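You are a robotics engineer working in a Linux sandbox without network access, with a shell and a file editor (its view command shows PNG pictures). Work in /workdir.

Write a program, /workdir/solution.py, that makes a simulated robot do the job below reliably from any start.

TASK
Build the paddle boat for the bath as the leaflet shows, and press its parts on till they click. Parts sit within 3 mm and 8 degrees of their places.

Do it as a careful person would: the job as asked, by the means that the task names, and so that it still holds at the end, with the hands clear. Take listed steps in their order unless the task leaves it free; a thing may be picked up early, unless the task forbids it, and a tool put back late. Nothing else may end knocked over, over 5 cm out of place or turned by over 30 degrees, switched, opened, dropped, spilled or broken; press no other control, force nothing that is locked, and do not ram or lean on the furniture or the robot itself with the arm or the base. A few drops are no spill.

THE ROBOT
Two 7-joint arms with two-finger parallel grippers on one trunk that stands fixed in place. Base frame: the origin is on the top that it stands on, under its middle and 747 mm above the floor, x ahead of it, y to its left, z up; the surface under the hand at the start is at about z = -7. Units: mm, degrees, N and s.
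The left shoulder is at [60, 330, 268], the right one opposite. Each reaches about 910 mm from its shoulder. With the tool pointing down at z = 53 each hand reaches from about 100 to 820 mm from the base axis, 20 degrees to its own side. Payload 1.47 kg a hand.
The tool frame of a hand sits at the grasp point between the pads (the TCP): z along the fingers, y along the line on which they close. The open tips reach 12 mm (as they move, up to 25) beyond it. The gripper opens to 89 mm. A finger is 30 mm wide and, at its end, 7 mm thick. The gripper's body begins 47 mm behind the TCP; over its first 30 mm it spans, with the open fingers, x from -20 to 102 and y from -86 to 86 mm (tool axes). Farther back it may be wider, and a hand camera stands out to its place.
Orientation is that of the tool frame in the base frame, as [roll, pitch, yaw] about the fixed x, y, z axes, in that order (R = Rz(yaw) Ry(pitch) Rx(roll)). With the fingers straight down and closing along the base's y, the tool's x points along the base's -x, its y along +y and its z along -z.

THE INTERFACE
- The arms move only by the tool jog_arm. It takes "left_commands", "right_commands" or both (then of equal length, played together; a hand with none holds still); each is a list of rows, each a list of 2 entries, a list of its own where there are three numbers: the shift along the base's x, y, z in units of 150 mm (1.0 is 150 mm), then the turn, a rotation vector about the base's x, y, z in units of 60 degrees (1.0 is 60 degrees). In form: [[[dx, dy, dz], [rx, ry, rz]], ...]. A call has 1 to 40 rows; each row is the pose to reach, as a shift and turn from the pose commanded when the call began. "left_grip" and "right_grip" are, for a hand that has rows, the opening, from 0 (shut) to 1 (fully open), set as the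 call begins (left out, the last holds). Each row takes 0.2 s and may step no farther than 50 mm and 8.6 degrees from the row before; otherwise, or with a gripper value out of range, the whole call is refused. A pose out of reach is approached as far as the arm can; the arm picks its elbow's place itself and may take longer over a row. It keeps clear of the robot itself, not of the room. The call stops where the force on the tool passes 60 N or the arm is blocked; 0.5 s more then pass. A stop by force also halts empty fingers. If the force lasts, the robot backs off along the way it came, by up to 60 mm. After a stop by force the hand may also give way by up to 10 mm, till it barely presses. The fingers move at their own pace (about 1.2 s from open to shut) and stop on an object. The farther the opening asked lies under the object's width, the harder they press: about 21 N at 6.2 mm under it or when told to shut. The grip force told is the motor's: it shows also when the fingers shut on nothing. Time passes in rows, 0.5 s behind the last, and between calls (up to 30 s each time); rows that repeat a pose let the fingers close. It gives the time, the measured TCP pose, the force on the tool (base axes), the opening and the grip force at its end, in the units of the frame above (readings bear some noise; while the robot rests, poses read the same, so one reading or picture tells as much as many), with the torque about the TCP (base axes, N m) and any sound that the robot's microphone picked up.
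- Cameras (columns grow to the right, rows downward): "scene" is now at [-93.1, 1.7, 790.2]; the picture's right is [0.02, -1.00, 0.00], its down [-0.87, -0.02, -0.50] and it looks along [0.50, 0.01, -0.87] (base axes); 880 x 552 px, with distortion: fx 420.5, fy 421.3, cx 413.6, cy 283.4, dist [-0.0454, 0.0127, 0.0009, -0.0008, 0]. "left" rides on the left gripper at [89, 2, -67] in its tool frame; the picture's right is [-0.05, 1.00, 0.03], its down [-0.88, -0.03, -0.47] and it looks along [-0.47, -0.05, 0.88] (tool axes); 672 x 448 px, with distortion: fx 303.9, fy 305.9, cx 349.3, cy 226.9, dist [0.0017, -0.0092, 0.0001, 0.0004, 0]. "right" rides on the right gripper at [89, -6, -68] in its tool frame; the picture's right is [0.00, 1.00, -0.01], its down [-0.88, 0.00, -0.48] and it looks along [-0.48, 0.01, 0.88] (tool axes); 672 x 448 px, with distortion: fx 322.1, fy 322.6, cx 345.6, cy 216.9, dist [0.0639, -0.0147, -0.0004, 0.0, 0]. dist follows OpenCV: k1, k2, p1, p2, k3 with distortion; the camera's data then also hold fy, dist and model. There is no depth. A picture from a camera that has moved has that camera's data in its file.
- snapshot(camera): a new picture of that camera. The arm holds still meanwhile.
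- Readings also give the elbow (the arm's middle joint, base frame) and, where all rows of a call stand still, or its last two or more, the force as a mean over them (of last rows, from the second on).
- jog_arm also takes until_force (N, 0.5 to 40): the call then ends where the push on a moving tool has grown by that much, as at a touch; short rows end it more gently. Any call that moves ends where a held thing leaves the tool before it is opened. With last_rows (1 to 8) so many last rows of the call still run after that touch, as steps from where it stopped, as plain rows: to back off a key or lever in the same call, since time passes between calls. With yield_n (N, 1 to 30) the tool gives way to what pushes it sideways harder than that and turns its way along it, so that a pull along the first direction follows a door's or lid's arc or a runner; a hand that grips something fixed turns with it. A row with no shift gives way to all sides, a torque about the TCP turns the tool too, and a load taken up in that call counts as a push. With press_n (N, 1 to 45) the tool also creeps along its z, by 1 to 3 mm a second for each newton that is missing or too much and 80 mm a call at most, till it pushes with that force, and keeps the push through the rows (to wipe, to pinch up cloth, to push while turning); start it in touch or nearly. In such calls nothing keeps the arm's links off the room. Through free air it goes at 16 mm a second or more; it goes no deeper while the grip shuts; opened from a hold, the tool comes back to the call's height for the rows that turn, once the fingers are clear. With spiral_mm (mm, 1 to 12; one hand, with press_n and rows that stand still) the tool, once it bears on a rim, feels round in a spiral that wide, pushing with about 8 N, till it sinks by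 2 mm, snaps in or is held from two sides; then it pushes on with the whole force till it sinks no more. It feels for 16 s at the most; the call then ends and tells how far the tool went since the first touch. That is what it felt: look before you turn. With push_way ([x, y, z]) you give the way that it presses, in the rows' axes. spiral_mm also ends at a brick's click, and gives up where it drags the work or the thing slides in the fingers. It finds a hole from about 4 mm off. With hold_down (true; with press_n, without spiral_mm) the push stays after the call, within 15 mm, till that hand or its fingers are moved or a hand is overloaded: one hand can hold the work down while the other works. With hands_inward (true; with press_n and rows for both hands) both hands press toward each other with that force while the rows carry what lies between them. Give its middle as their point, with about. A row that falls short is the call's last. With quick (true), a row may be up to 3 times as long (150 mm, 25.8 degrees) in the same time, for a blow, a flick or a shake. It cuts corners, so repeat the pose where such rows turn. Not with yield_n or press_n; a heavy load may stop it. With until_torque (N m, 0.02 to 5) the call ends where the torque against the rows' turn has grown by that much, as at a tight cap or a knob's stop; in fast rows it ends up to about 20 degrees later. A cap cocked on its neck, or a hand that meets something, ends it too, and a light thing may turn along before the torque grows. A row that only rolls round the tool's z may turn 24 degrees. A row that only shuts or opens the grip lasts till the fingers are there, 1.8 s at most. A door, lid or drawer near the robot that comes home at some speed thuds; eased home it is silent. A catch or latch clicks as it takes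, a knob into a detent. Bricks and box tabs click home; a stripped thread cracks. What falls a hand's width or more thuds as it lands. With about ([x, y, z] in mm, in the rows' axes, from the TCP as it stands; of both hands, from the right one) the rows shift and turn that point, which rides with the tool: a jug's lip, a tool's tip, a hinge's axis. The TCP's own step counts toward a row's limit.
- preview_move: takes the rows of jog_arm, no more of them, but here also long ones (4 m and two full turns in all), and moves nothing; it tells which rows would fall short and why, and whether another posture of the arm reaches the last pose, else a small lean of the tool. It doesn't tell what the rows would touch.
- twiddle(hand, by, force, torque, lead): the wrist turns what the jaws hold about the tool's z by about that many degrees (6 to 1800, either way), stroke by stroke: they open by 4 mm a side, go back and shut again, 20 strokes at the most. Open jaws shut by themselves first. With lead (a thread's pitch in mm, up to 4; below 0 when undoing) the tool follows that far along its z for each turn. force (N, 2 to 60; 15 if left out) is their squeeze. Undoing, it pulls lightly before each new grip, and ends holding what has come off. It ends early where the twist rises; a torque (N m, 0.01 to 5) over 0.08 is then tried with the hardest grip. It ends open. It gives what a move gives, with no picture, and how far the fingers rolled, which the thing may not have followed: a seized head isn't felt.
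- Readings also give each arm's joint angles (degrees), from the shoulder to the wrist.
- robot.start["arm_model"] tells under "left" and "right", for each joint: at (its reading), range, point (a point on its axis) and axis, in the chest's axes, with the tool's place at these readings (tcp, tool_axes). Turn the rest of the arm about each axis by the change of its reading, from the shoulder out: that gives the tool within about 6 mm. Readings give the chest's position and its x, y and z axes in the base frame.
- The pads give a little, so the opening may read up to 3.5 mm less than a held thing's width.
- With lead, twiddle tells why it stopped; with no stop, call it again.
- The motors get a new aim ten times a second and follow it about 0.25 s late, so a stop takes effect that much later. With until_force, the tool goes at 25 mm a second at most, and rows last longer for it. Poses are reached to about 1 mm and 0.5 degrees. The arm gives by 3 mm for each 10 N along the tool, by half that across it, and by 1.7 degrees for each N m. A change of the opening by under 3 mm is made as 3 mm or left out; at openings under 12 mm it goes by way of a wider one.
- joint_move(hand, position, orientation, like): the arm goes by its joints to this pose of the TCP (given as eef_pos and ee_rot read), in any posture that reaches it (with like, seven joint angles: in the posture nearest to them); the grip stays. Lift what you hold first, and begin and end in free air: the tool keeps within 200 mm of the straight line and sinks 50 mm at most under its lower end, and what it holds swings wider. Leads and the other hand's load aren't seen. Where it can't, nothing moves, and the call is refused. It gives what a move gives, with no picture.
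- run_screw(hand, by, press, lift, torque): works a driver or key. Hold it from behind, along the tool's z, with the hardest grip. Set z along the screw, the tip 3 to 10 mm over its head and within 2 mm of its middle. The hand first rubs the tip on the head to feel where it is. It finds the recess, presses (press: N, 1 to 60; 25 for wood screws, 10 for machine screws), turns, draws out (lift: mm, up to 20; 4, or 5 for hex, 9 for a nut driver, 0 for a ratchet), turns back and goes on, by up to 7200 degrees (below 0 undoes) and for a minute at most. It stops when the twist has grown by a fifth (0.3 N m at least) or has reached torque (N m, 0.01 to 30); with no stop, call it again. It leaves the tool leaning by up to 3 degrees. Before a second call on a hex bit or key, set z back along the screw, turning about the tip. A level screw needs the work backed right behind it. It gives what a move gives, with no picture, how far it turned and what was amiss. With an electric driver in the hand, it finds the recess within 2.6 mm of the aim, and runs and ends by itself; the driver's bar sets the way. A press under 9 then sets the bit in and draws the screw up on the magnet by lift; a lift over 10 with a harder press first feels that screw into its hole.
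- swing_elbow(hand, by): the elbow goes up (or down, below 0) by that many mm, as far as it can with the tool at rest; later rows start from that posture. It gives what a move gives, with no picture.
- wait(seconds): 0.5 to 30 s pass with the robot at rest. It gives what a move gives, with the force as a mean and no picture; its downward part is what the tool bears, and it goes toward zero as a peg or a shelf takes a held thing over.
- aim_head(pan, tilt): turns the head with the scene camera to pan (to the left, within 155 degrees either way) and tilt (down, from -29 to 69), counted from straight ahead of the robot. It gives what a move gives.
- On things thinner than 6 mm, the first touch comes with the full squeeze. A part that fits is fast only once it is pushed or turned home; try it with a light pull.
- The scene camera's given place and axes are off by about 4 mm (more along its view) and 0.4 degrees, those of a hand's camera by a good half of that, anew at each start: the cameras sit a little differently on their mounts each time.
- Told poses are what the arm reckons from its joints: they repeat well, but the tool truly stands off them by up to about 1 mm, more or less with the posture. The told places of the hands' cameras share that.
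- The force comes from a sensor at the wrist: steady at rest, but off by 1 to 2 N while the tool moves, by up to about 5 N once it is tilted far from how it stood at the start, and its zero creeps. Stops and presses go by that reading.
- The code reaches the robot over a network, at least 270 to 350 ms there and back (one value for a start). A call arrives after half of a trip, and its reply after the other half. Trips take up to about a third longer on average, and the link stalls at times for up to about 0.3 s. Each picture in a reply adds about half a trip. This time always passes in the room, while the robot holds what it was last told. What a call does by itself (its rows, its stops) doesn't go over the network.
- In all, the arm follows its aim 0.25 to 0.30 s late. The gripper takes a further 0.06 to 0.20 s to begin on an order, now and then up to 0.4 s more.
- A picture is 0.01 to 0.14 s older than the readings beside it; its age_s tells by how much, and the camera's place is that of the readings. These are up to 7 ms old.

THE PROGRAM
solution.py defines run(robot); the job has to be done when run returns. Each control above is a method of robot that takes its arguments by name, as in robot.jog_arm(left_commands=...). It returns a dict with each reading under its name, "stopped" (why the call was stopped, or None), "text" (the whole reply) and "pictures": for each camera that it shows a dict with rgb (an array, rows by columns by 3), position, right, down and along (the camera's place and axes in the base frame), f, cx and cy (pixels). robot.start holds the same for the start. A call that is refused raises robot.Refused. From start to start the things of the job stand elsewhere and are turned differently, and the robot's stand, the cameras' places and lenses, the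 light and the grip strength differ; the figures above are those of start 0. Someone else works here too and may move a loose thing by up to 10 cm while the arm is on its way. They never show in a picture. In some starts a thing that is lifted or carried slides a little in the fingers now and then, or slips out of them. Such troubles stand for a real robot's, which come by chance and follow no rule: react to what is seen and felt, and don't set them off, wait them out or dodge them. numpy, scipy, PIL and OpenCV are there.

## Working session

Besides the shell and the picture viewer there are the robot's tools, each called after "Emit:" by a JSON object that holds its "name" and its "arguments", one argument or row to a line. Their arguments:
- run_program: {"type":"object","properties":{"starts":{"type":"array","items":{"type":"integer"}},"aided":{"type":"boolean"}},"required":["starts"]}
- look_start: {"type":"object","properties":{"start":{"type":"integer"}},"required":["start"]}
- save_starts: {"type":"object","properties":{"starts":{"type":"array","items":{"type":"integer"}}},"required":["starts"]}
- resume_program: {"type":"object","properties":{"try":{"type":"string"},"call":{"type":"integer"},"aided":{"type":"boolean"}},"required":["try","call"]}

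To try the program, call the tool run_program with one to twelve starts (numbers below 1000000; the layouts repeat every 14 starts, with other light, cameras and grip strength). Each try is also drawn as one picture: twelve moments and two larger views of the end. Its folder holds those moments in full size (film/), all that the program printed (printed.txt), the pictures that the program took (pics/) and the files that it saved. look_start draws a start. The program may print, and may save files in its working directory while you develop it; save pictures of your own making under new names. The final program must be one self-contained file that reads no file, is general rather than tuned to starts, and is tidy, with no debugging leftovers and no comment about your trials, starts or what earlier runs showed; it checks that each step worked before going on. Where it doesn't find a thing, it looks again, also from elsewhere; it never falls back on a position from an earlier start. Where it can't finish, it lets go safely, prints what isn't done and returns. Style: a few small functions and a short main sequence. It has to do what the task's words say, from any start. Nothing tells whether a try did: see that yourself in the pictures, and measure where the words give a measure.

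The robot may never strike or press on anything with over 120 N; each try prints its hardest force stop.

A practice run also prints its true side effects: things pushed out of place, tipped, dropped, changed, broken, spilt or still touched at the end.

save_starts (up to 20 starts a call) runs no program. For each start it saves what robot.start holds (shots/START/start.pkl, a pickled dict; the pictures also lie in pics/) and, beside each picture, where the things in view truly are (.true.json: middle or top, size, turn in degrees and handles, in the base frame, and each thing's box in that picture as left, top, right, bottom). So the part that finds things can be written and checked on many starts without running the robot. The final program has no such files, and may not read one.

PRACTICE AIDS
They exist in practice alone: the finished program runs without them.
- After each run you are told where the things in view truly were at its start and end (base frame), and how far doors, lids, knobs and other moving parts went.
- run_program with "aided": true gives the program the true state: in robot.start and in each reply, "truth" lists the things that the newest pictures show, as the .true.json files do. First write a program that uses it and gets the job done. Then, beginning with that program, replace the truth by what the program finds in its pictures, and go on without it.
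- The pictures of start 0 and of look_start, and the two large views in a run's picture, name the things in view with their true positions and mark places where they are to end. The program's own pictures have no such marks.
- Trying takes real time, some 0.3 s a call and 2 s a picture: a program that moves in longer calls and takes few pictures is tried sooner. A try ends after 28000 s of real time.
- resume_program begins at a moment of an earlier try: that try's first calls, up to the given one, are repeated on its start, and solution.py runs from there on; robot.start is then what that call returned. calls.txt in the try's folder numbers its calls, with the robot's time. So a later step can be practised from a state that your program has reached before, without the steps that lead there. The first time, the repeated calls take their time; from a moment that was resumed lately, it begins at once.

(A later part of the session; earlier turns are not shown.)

View /workdir/runs/029_start55/film.png

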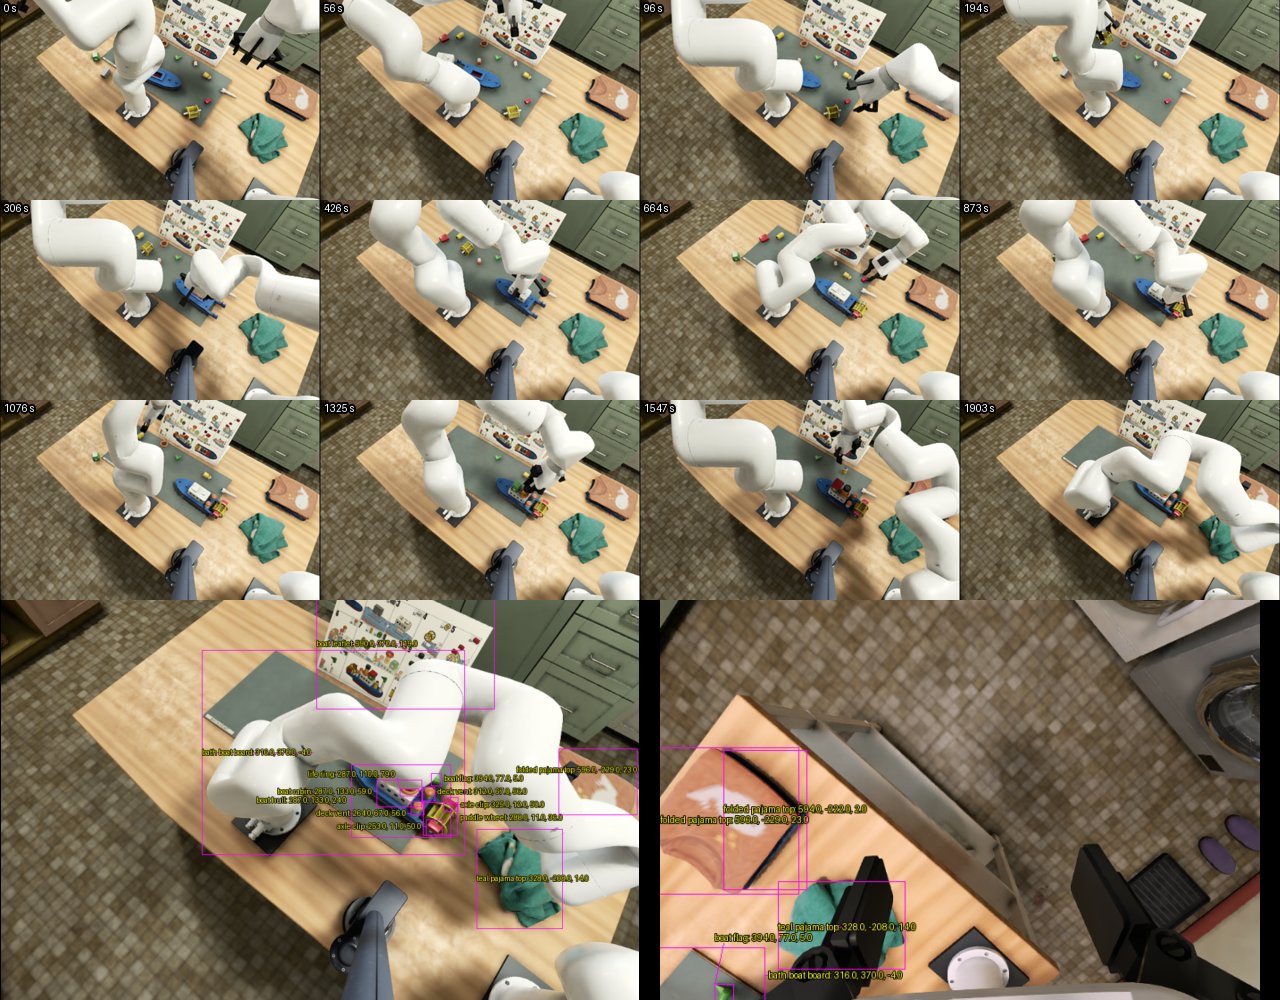

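```bash
cd /workdir; wc -l src/*.py; cat src/k_grasps.py
```

```text
   83 src/a_geometry.py
  100 src/b_shapes.py
  126 src/c_parts.py
  142 src/d_views.py
  154 src/e_finding.py
  136 src/f_arm.py
   96 src/g_hand.py
  183 src/h_bench.py
  113 src/i_moving.py
  214 src/j_survey.py
  205 src/k_grasps.py
  396 src/l_skills.py
 1948 total


# ---------------------------------------------------------------- choosing a grasp

HOVER = 75
ON_SIDE = pose(turn=(0, 90, 0))
Stop = namedtuple("Stop", "cost tool above opening")
Plan = namedtuple("Plan", "cost hand width pick goal place")
NO_PLAN = Plan(np.inf, *[None] * 5)


def pad_poses(hold, scale):
    """Tool poses that put the pads on a hold that closes along y, each with a cost for a poor contact."""
    points, reach = np.insert(hold.points * scale, 1, 0, 1), fingertip(hold.width * scale)
    for tilt, depth, aside in grid(range(-170, 181, 10), [4, 5, 6.5, 8, 10, 12.5, 16], [-11, -8, -4, 0, 4, 8, 11]):
        turned = pose(turn=(0, 180 + tilt, 0))
        x, _, z = (points @ turned[:3, :3]).T
        covered = z < z.min() + depth - 1.5
        middle = x[covered].mean() + aside
        covered &= np.abs(x - middle) < 13
        if covered.any():
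            cost = hold.cost + 40 / (norm(np.ptp(points[covered], axis=0)) + 4) + 50 / depth + 0.4 * abs(aside)
            yield turned @ pose((middle, 0, z.min() + depth - reach)), cost


def fits_in_hand(shape, grip, width):
    """Whether nothing of a gripped shape sticks into the fingers, the palm or the camera."""
    x, y, z = ((shape.edge[::len(shape.edge) // 400 + 1] - grip[:3, 3]) @ grip[:3, :3]).T
    in_finger = (np.abs(x) < 18.5) & (np.abs(np.abs(y) - width / 2 - 5) < 4) & (z < fingertip(width) + 2.5)
    return not np.any(in_finger | ((x > -48) & (z < -44)))


def grasps(bench, part, hold, goal):
    """Tool poses in a part's frame that grip it from above or aslant, with their costs."""
    level = np.cross(part.at[2, :3] + goal[2, :3], UP)
    first = np.degrees(np.arctan2(level[1], level[0])) if norm(level) > 0.14 else 0
    pads, costs = map(np.array, zip(*pad_poses(hold, bench.scale)))
    frame = pose(hold.frame[:3, 3] * (bench.scale - 1)) @ hold.frame
    grips = np.concatenate([yawed(way - 90) @ frame @ pads @ yawed(flip) for flip in (0, 180)
                            for way in (first + np.arange(0, 180, 15) if hold.way is None else [hold.way])])
    tools = part.at @ grips
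    costs = np.resize(costs, len(grips)) + (lean(-tools) / 25) ** 2 + (lean(-tools) / 50) ** 8
    costs += 2 * bench.restless * np.sin((tools[:, :3, :3] * bench.random.normal(size=(3, 3))).sum((1, 2))) ** 2
    keep = (lean(-tools) < 76) & (np.abs(tools[:, 2, 1]) < hold.slope)
    keep[keep] = [fits_in_hand(part.shape, grip, hold.width * bench.scale) for grip in grips[keep]]
    return grips[keep], costs[keep]


def visits(space, tools, width, spare=(7, 16)):
    """What it costs to come straight down to each of some tool poses, the postures above, and the openings."""
    openings, costs = np.minimum(np.add(width, spare), FULL_OPENING), np.full((len(tools), 2), np.inf)
    hands = [box_points(hand_boxes(width, opening)) for opening in openings]
    free = np.flatnonzero(space.hand_gaps(tools, hands[0], slice(1))[:, 0] > -0.5)
    for k, points in enumerate(hands):
        gaps = np.maximum(space.hand_gaps(tools[free], points), 0)
        costs[free, k] = np.exp(-gaps / 1.3) @ [20, 20, 10, 5, 3, 3] + 5 * (k == 0)
    above, arm_costs = np.zeros((len(tools), 7)), np.full(len(tools), np.inf)
    for swivel in (0, -45, 45):
        if len(free):
            below, miss = space.arm.solve(tools[free], swivel=swivel)
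            above[free], miss_above = space.arm.solve(pose(UP * HOVER) @ space.arm.drawn_back(tools[free]), below)
            room, reached = np.zeros(len(free)), np.maximum(miss, miss_above) < 1
            room[reached] = np.hstack([space.link_gaps(some[reached], width) for some in (below, above[free])]).min(1)
            arm_costs[free] = np.where(room > 5, space.arm.strain(below) + 60 * np.exp(-room / 8), np.inf)
            free = free[reached & (room <= 5)]
    return Stop(costs.min(1) + arm_costs, tools, above, openings[costs.argmin(1)])


def plan_with(bench, hand, part, hold, goals, goal_costs, upright):
    """The best way to take a part by some hold to one of some poses, with the tool about so many degrees upright."""
    grips, costs = grasps(bench, part, hold, goals[0])
    if not len(grips):
        return NO_PLAN
    space, width = Space(bench, hand, PARKED, [part]), hold.width * bench.scale
    picks = visits(space, part.at @ grips, width)
    slant = np.degrees(np.arccos(np.clip(-grips[:, :3, 2] @ goals[:, 2, :3].T, -1, 1)))
    pairs = (costs + picks.cost)[:, None] + goal_costs + (slant / upright) ** 2
    corners = np.insert(box_corners(hand_boxes(width, width)).reshape(-1, 3), 3, 1, 1)
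    lowest = np.array([(goal[2] @ grips @ corners.T).min(1) for goal in goals]).T
    pairs[(slant > min(5.2 * upright, 76)) | (lowest < bench.board[2, 3])] = np.inf
    best, cost = cheapest(pairs.ravel(), lambda some: visits(
        space, goals[some % len(goals)] @ grips[some // len(goals)], width).cost, 1000)
    if cost == np.inf:
        return NO_PLAN
    i, k = divmod(best, len(goals))
    place = visits(space, goals[k] @ grips[[i]], width)
    return Plan(cost, hand, width, Stop(*(v[i] for v in picks)), goals[k], Stop(*(v[0] for v in place)))


def best_plan(bench, part, goals, goal_costs=0, upright=25, hands=None):
    best = NO_PLAN
    for hold, hand in itertools.product(part.kind.holds, hands or bench.hands):
        if hold.cost < best.cost and norm((part.middle - hand.arm.shoulder)[:2]) < 950:
            best = least([best, plan_with(bench, hand, part, hold, np.array(goals), goal_costs, upright)])
    return best


def awkward(hand, points):
    """A cost for points that are too near to an arm, or too far from this one, to reach straight down."""
    reach, gap = (norm((points - each.arm.shoulder)[..., :2], axis=-1) for each in (hand, hand.other))
    return (np.maximum([(330 - reach) / 20, (reach - 570) / 30, (240 - gap) / 6], 0) ** 2).sum(0)


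def fitters(bench, part, site):
    """The hands that may fit a part: for a clip, only the one at the stern, as the other holds the bow."""
    return [bench.hands[int(site[1, 0] > 0)]] if part.name == "clip" else bench.hands


def plan_fitting(bench, part, upright):
    seat, middle = bench.seat(part) @ pose(UP * part.step.drop), part.shape.middle
    goals = [seat @ yawed(yaw) @ pose(middle, (0, spin, 0)) @ pose(-middle)
             for yaw in range(0, 360, part.kind.turn or 15)
             for spin in (range(-40, 41, 10) if part.name == "wheel" else [0])]
    return best_plan(bench, part, goals, 0, upright, fitters(bench, part, bench.hull.at))


def free_poses(bench, part, site, ways):
    """Poses in which a part, turned in some ways, rests on free spots beside the hull's site, and their costs."""
    work_room = apply(site, grid(range(-150, 151, 20), range(-70, 71, 20), [0]))
    things = cKDTree(np.r_[bench.obstacles([part])[:, :2], work_room[:, :2]])

    def badness(points):
        reach = [awkward(hand, points) + awkward(hand, apply(site, part.step.place))
                 for hand in fitters(bench, part, site)]
        return np.min(reach, 0) + 150 * np.exp((min(part.shape.radius, 30) - things.query(points[..., :2])[0]) / 15)

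    spots = apply(bench.board, grid(range(-300, 301, 15), range(-135, 136, 15), [0]))
    costs = badness(spots) + norm(spots - part.middle, axis=1) / 100
    chosen = {i for hand in bench.hands for i in spread_out(spots, costs + awkward(hand, spots), 4, 70)}
    poses, costs = zip(*((resting(part.shape, yawed(yaw) @ turned, spots[i]), costs[i])
                         for i in chosen for turned in ways for yaw in range(0, 360, 30)))
    return np.array(poses), costs + badness(np.array([apply(at, UP * 80) for at in poses])) / 2


def plan_staging(bench, part, site, urge=100):
    """A way to stand a part on a free spot or to lay it handier for that; each further move costs some urge."""
    sides = [ON_SIDE @ yawed(roll) for roll in range(0, 360, 90)]
    stages = [[pose()]] + [sides] * bool(lean(part.at) > 135) + [[part.at]] * bool(lean(part.at) > 50)
    plan, nearer = NO_PLAN, []
    for further, ways in enumerate(stages):
        if plan.cost > further * urge:
            poses, costs = free_poses(bench, part, site, ways)
            if further:
                ways_back = (best_plan(bench, part.imagined(at), poses, costs) for at in nearer)
                handy = next((back.goal for back in ways_back if back.cost < np.inf), None)
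                costs += [further * (urge + 50) - 60 * np.array_equal(at, handy) for at in poses]
            plan, nearer = least([plan, best_plan(bench, part, poses, costs)]), poses[np.argsort(costs)[:12:3]]
    return plan


def plan_handover(bench, giver, flag):
    """The cost of two plans: to hold the flag upright by its ends, and to set it down from there by its pennant."""
    standing, costs = (np.r_[each, each] for each in free_poses(bench, flag, bench.hull.at, [pose()]))
    taker, length = giver.other, 24 * bench.scale
    by_ends = pose(UP * length / 2, (np.copysign(90, flag.at[2, 1]), 0, 0)) @ pose((10, 0, 3 - fingertip(length)))
    by_ends = np.repeat([by_ends, by_ends @ yawed(180)], len(standing) // 2, 0)
    by_pennant = pose((-27.5, 0, 5 + fingertip(0))) @ DOWN
    shown = pose(UP * 140) @ standing @ by_ends
    offered = pose(UP * HOVER) @ giver.arm.drawn_back(shown) @ inverse(by_ends)
    own, other = (Space(bench, hand, PARKED, [flag]) for hand in (giver, taker))
    stops = [visits(own, flag.at @ by_ends, length), visits(own, shown, length),
             *(visits(other, at @ by_pennant, 0, (20, 20)) for at in (offered, standing))]
    arms = zip(giver.arm.balls(stops[1].above, 0), taker.arm.balls(taker.arm.solve(*stops[2][1:3])[0], 0))
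    costs += [60 * np.exp(-min(ball_gap(a[:-7], b), ball_gap(a, b[:-7])) / 15) for a, b in arms]
    costs += sum(stop.cost for stop in stops) + bench.restless * bench.random.random(len(costs))
    i = costs.argmin()
    pick, show, take, place = (Stop(*(v[i] for v in stop)) for stop in stops)
    return costs[i], Plan(0, giver, length, pick, offered[i], show), Plan(0, taker, 2.6, take, standing[i], place)


def hull_sites(bench):
    """Level poses on the board where one hand reaches the bow and the other the stern, with their costs."""
    sites = np.array([pose(spot) @ yawed(side + yaw) for side in (-90, 90) for yaw in range(-45, 46, 15)
                      for spot in apply(bench.board, grid(range(-300, 301, 20), range(-130, 131, 20), [0]))])

    def at_sites(points):
        return np.einsum("nij,kj->nki", sites[:, :3, :3], points * bench.scale) + sites[:, None, :3, 3]

    sites = sites[bench.inside_board(at_sites(grid([-68, 112], [-30, 30], [0]))).min(1) > 10]
    ends = at_sites(grid([-113, 103], [0], [0]))
    left, right = (awkward(hand, ends) for hand in bench.hands)
    costs = (left + right[:, ::-1]).min(1) + 0.2 * (left + right).sum(1) + 8 * sites[:, 0, 0] ** 2
    costs += 20 * np.exp((apply(inverse(bench.leaflet), ends)[..., 1].max(1) + 70) / 25)
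    costs += 20 * np.exp((200 - norm(ends, axis=2).min(1)) / 25)
    costs += np.array([apart(site, bench.hull.at) for site in sites]) @ [1 / 200, 1 / 90]
    return sites, costs


def crowding(bench, part, sites):
    """How far a part reaches into the room that the hands need round the hull at some sites."""
    local = (inverse(sites) @ np.r_[part.middle, 1])[..., :2]
    return part.shape.radius + 40 - norm(np.maximum(np.abs(local) - np.multiply([118, 40], bench.scale), 0), axis=-1)


def choose_site(bench):
    """The best site for the hull, counting the parts that would have to make way."""
    sites, costs = hull_sites(bench)
    parts = bench.loose()
    blocking = np.array([crowding(bench, part, sites) > 0 for part in parts])
    clearing = functools.cache(lambda k: best_plan(bench, parts[k], [parts[k].at]).cost / 20)
    best, cost = cheapest(costs + 5 * blocking.sum(0),
                          lambda some: [sum(map(clearing, np.flatnonzero(blocking[:, i]))) for i in some], 5)
    if cost == np.inf:
        raise Failed("no room to build the boat")
    return sites[best]
```

```bash
cd /workdir; cat src/l_skills.py
```

```text
# ---------------------------------------------------------------- keeping track

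ALL_HEIGHTS = (14, 36, 62, 94, 126)


def locate_boat(bench):
    """Measures the boat's pose anew, level or else askew, after a wider look if it has gone."""
    for distance in (330, 400, 470, 470):
        at = levelled(bench.hull.at)
        at[2, 3] = bench.ground(at[:3, 3], 20)
        bench.move_boat(at)
        views = look_round(bench, bench.hull.middle, 230, 2)
        if fit_boat(bench, views) or fit_boat(bench, views, (6, 6, 10, 10, 6, 4, 0)):
            return
        with suppress(Failed):
            bench.move_boat(find_boat(bench, views + look_round(bench, bench.hull.middle, distance, 2), 0))
    raise Failed("the boat is not to be found")


def locate(bench, part):
    """Looks at a loose part and its neighbours, after a mishap from all round, and searches for any that have gone."""
    part.tumbled |= bench.restless > 0
    for attempt in range(6):
        if part.at is None:
            find_parts(bench, sweep(bench, 240 + 25 * attempt), 0.47 - 0.02 * attempt, ALL_HEIGHTS)
            continue
        place, known = part.middle, len(bench.placed())
        views = look_round(bench, place, 200, 5 if part.tumbled or part.name == "duck" and lean(part.at) < 10 else 2)
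        for other in bench.loose():
            if norm((other.middle - place)[:2]) < 110:
                settle(bench, views, other, len(views), 0.42)
                other.tumbled |= other.at is None
        seen = part.at is not None
        if len(bench.placed()) < known:
            find_parts(bench, views + look_round(bench, place, 330, 2), 0.47, ALL_HEIGHTS)
        if seen:
            return
    raise Failed(f"the {part.name} is not to be found")


def follow_held(bench, hand, view):
    """Notes where a view shows the held part, which may have slid along the fingers."""
    part, at, along = hand.held, view.tool @ inverse(hand.grasp), view.tool[:3, 2]
    view.cover(view.fingers)
    fits = [fit([view], part.shape, pose(slide * along) @ at, (1, 0.3, 1, 0, 0, 2 * (part.kind.turn == 360), 0),
                frame=pose(at[:3, 3] - view.tool[:3, 3]) @ view.tool, spans=(9, 6, 4, 2, 2), focus=np.zeros(3))
            for slide in (-3, 0, 3, 6, 9)]
    now, share = max(fits, key=lambda pair: pair[1] - 0.02 * apart(at, pair[0])[0])
    if share < 0.27 - bench.restless / 200:
        raise Failed(f"the {part.name} has turned in the fingers")
    sight = apply(now, part.shape.middle) - view.eye
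    misjudged_depth = sight / (sight @ along) * np.clip(between(at, now)[0] @ along / 2, -0.8, 0.8)
    hand.grasp = inverse(pose(-misjudged_depth) @ now) @ view.tool


def take_aim(bench, hand, needed):
    """Notes where a new picture shows the held part and the boat; tells whether the boat showed clearly."""
    part, view = hand.held, hand.picture()
    follow_held(bench, hand, view)
    view.cover([*view.robot, apply(view.tool @ inverse(hand.grasp), part.shape.corners)])
    return fit_boat(bench, [view], focus=part.step.place, needed=needed)


def check_seated(bench, part, views):
    """Looks whether a part sits in its place, and from other sides too if some views leave a doubt."""
    match = refine(views, part.shape, part.at, bench.things([part]), (1, 1, 1, 0, 0, 0, 0))
    if match.share < 0.4 or apart(match.at, part.at)[0] > 3:
        if len(views) > 1:
            raise Failed(f"the {part.name} isn't in its place")
        check_seated(bench, part, look_round(bench, part.middle, 200, 3))


# ---------------------------------------------------------------- handling

def lower(hand, tool, slack=3.5):
    """A guarded move down to a tool pose."""
    hand.glide(tool, step=5, until_force=6)
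    if apart(hand.tool, tool)[0] > slack:
        raise Failed("something is in the way")


def come_down(hand, tool, slack=3.5):
    for each in (hand.arm.drawn_back(tool), tool):
        lower(hand, each, slack)


def check_grip(hand, width):
    if abs(hand.width - width) > min(4, 0.7 * width):
        raise Failed("the fingers don't hold the part")


def lift(hand):
    hand.glide(hand.arm.drawn_back(hand.tool))
    hand.jog(UP * HOVER)


def let_go(hand, opening):
    """Opens the fingers, notes where the part was left, and draws the hand up."""
    if hand.held:
        hand.held.at, hand.held = hand.tool @ inverse(hand.grasp), None
    hand.jog(opening=opening)
    lift(hand)
    hand.jog(opening=FULL_OPENING)


def grip_part(bench, part, plan):
    """Goes over a part, makes sure that it is still there, and shuts the fingers on it."""
    if plan.cost == np.inf:
        raise Failed(f"no way to take the {part.name}")
    hand, grip = plan.hand, inverse(part.at) @ plan.pick.tool
    park(bench, hand.other)
    travel(bench, hand, plan.pick.above)
    match = refine([hand.picture()], part.shape, part.at, bench.things([part]), (1, 1, 0, 0, 0, 0, 0))
    if match.share < 0.3:
        raise Failed(f"the {part.name} has moved")
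    try:
        hand.jog(opening=plan.pick.opening)
        come_down(hand, match.at @ grip)
        hand.jog(opening=0)
        check_grip(hand, plan.width)
    except Failed:
        let_go(hand, plan.pick.opening)
        raise
    slip, twist = between(np.eye(4), inverse(match.at @ grip) @ hand.tool)
    hand.held, hand.grasp, part.at = part, grip @ pose(slip * [1, 0, 1], twist * [0, 1, 0]), None


def put_back(bench, part, plan):
    """Returns a held part to where it was taken or, if it has slipped out, notes it on the ground below."""
    hand = plan.hand
    hand.jog(UP * np.clip(plan.place.tool[2, 3] + HOVER - hand.tool[2, 3], 0, HOVER))
    if hand.width > 5:
        with suppress(Failed):
            park(bench, hand.other)
            travel(bench, hand, plan.pick.above)
            come_down(hand, plan.pick.tool)
        hand.jog(UP * (plan.pick.tool[2, 3] - hand.tool[2, 3]), step=5, until_force=4)
    let_go(hand, plan.pick.opening)
    part.at = resting(part.shape, part.at, [*part.middle[:2], bench.ground(part.middle)])


@contextmanager
def holding(bench, part, plan):
    """Takes a part over its goal; puts it back if something fails while it is held."""
    grip_part(bench, part, plan)
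    try:
        lift(plan.hand)
        check_grip(plan.hand, plan.width)
        travel(bench, plan.hand, plan.place.above)
        check_grip(plan.hand, plan.width)
        yield plan.hand
    finally:
        if plan.hand.held:
            put_back(bench, part, plan)


def carry(bench, part, plan):
    """Takes a part to another place on the board."""
    with holding(bench, part, plan) as hand:
        with suppress(Failed):
            follow_held(bench, hand, hand.picture())
        come_down(hand, pose(UP * -0.5) @ plan.goal @ hand.grasp, slack=10)
        let_go(hand, plan.place.opening)


def hand_over(bench, flag):
    """Stands the flag up with both hands, as its pennant is in the way of one; tells whether they could reach."""
    cost, giving, taking = least(plan_handover(bench, hand, flag) for hand in bench.hands)
    if cost > 200:
        return False
    taker = taking.hand
    with holding(bench, flag, giving) as giver:
        follow_held(bench, giver, giver.picture())
        travel(bench, taker, taking.pick.above)
        taker.jog(opening=taking.pick.opening)
        try:
            lower(taker, giver.tool @ inverse(giving.goal @ giver.grasp) @ taking.pick.tool)
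            taker.jog(opening=0)
            check_grip(taker, taking.width)
            giver.jog(opening=giving.pick.opening)
            giver.held, flag.at = None, taking.goal
            giver.jog(giver.tool[:3, 2] * -HOVER)
            giver.jog(opening=FULL_OPENING)
            park(bench, giver)
            travel(bench, taker, taking.place.above)
            check_grip(taker, taking.width)
            come_down(taker, pose(UP * -0.5) @ taking.place.tool, slack=10)
        finally:
            let_go(taker, taking.place.opening)
    return True


def press(hand, most):
    """Pushes down harder and harder, against the arm's drift, till a click or a force; gives the way back."""
    start, rest, total = hand.tool, hand.force, np.zeros((2, 3))
    while not hand.clicked and (push := hand.force - rest)[2] < most and (depth := -total[0, 2]) < 50:
        stride = min(2 + 0.6 * depth, 7, (most + 3 - push[2]) * (depth + 1) / max(push[2], 1))
        shift, turn = between(hand.tool, start)
        move = (total + [shift + 0.15 * push, turn]) * (depth + stride) / max(depth, 2) - total
        move[0, 2] = -stride
        total += move
        if hand.jog(*move):
            return 0 * total
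        if not hand.clicked and hand.tool[2, 3] < start[2, 3] - 9:
            raise Failed("the push finds no hold")
    return between(pose(start[:3, 3] + total[0], total[1]) @ pose(-start[:3, 3]) @ start, hand.tool)


def slide_on(bench, hand, goal):
    """Aims the held part at a pose in its seat, and feels for the place at which it slides on."""
    def over(height):
        return pose(UP * height) @ bench.seat(hand.held) @ goal @ hand.grasp

    def down():
        return hand.clicked or hand.tool[2, 3] < over(min(0.55 * step.travel, 4.5))[2, 3]

    def astray():
        return take_aim(bench, hand, 0.25) and norm((over(0) - hand.tool)[:2, 3]) > 3.5

    step, hand.clicked = hand.held.step, False
    for nudge in np.r_[[(0, 0)], (1.3 + bench.restless / 20) * circle(np.add([0, 180, 90, 270], 9 * bench.restless))]:
        lower(hand, over(step.travel + 10))
        take_aim(bench, hand, 0.4 if nudge.any() else 0.3)
        aside = pose(hand.tool[:3, :2] @ nudge * [1, 1, 0])
        hand.glide(aside @ over(step.travel + 3), step=5)
        hand.glide(aside @ over(0), step=1.5, until_force=4)
        if not (down() or step.drop):
            hand.jog(press_n=8, spiral_mm=3, push_way=[0, 0, -1])
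        if down() and (hand.clicked or step.drop or not astray()):
            return
        hand.jog(UP * (over(step.travel + 6)[2, 3] - hand.tool[2, 3]))
    raise Failed(f"the {step.name} doesn't slide on")


def plan_touch(bench, hand, other_posture, point):
    """The cost, the tool pose and the posture above it for holding shut fingertips just over a point of the boat."""
    ways = grid([-2.5, 0, 2.5], [-2.5, 0, 2.5], [fingertip(0) + 4], range(0, 360, 30))
    tools = np.array([bench.hull.at @ pose(point + way[:3]) @ yawed(way[3]) @ DOWN for way in ways])
    stops = visits(Space(bench, hand, other_posture), tools, 0, (0, 0))
    costs = stops.cost + 3 * norm(ways[:, :2], axis=1) + 0.1 * norm((stops.above - hand.posture) * JOINT_SWEEP, axis=1)
    return costs.min(), hand, tools[costs.argmin()], stops.above[costs.argmin()]


@contextmanager
def pressing(bench, hands, point, force):
    """Pushes the shut fingers of one of some hands down on a point of the boat, till a click or a force."""
    cost, hand, tool, above = least(
        plan_touch(bench, hand, PARKED if hand.other in hands else hand.other.posture, point) for hand in hands)
    if cost == np.inf:
        raise Failed("no way to press on the boat")
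    if hand.other in hands:
        park(bench, hand.other)
    hand.jog(opening=0)
    travel(bench, hand, above)
    hand.clicked, way_back = False, ()
    try:
        lower(hand, tool)
        hand.jog(UP * -8, step=1.5, until_force=3)
        way_back = press(hand, force)
        yield hand
    finally:
        hand.jog(*way_back)
        hand.jog(UP * HOVER)
        hand.jog(opening=FULL_OPENING)


def press_home(bench, part):
    """Presses on the top of a part that stands on its seat till it clicks."""
    top = part.shape.dust[norm(part.shape.dust[:, :2], axis=1) < 2, 2].max()
    point = np.multiply(part.step.place, bench.scale) + UP * top
    for force in (50, 55):
        with pressing(bench, fitters(bench, part, bench.hull.at), point, force) as hand:
            pass
        if hand.clicked:
            return
    raise Failed(f"the {part.name} doesn't click")


def fit_on(bench, part, plan):
    """Takes a part to its seat and presses it home if it has a catch; for a clip, with the bow held down."""
    goal = inverse(bench.seat(part)) @ plan.goal
    with holding(bench, part, plan) as hand:
        take_aim(bench, hand, 0.4)
        with pressing(bench, [hand.other], FOREDECK * bench.scale, 15) if part.name == "clip" else nullcontext():
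            slide_on(bench, hand, goal)
            if not part.step.drop:
                hand.jog(*press(hand, 9))
            let_go(hand, plan.place.opening)
            views = [hand.picture()]
            fit_boat(bench, views, focus=part.step.place)
            part.at = bench.seat(part) @ pose(UP * -part.step.drop) @ goal
            if part.step.drop:
                check_seated(bench, part, views)
            elif not hand.clicked:
                press_home(bench, part)
    part.mounted = True


# ---------------------------------------------------------------- the job

def place_hull(bench):
    """Clears a site that suits both hands and puts the hull there."""
    for part in bench.parts:
        if part.at is None:
            with suppress(Failed):
                locate(bench, part)
    site = choose_site(bench)
    for part in bench.loose():
        if part.at is None or crowding(bench, part, site) > 0:
            locate(bench, part)
            carry(bench, part, plan_staging(bench, part, site))
    carry(bench, bench.hull, best_plan(bench, bench.hull, [site]))
    measure_hull(bench, look_round(bench, bench.hull.middle, 215, 3))


def feel_level(bench):
    """Corrects the height of the hull and the board by a touch on the deck."""
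    with pressing(bench, bench.hands, FOREDECK * bench.scale, 3) as hand:
        rise = hand.tool[2, 3] - fingertip(0) + PAD_GIVE - apply(bench.hull.at, FOREDECK * bench.scale)[2]
    if abs(rise) > 4:
        raise Failed("the deck isn't where it was seen")
    bench.board, bench.hull.at = pose(UP * rise) @ bench.board, pose(UP * rise) @ bench.hull.at


def wheel_slide(bench):
    """Looks how far the fitted wheel has slid along its axle."""
    wheel, views = bench.wheel, look_round(bench, bench.wheel.middle, 200, 2)
    fit_boat(bench, views, focus=wheel.step.place, needed=0.4)
    axle = bench.seat(wheel) @ pose(wheel.shape.middle)
    match = best_match(refine(views, wheel.shape, axle @ pose((0, slide, 0), (0, spin, 0)) @ pose(-wheel.shape.middle),
                              bench.things([wheel]), (1, 3, 1, 0, 15, 0, 0), frame=axle)
                       for slide, spin in grid([-5, -2.5, 0, 2.5, 5], [-20, 0, 20]))
    if match.share < 0.35:
        raise Failed("the wheel isn't in its place")
    wheel.at = match.at
    return (inverse(axle) @ wheel.at)[1, 3]


def centre_wheel(bench):
    """Draws the wheel back to the middle between its bearings if it has slid aside."""
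    for _ in range(4):
        if abs(slide := wheel_slide(bench)) < 2.2:
            return
        plan = best_plan(bench, bench.wheel, [bench.wheel.at @ pose((0, -slide, 0))])
        grip_part(bench, bench.wheel, plan)
        plan.hand.glide(plan.goal @ plan.hand.grasp, step=1.5, until_force=6)
        let_go(plan.hand, plan.place.opening)
    raise Failed("the wheel doesn't stay in the middle")


def mount(bench, part):
    """Stands a part up within reach, if need be, and fits it."""
    if part.name == "clip":
        centre_wheel(bench)
    for moves in range(7):
        locate(bench, part)
        if part.name == "flag" and abs(part.at[2, 1]) > 0.8 and hand_over(bench, part):
            continue
        aslant = moves > 1
        plan = plan_fitting(bench, part, 25 if aslant else 6) if aslant or lean(part.at) < 50 else NO_PLAN
        if plan.cost > 30:
            staging = plan_staging(bench, part, bench.hull.at, 85 + 150 * moves)
            if plan.cost >= staging.cost + 25 + 50 * moves:
                carry(bench, part, staging)
                continue
        return fit_on(bench, part, plan)
    raise Failed(f"the {part.name} can't be brought within reach")


def persist(bench, step, *arguments):
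    """Tries a step several times, each time after a new look at the boat and in a somewhat other way."""
    for bench.restless in range(0, 30, 5):
        try:
            if bench.restless and step is not survey:
                locate_boat(bench)
            return step(bench, *arguments)
        except (Failed, ArithmeticError, ValueError) as failure:
            reason = str(failure)
    raise Failed(reason)


def run(robot):
    bench = Bench(robot)
    try:
        for step in (survey, place_hull, feel_level):
            persist(bench, step)
        for part in bench.parts[1:]:
            persist(bench, mount, part)
        persist(bench, centre_wheel)
    except Failed as failure:
        print(f"Stopped: {failure}. Not fitted:", ", ".join(p.name for p in bench.parts[1:] if not p.mounted))
    for hand in bench.hands:
        with suppress(Failed):
            park(bench, hand)
```

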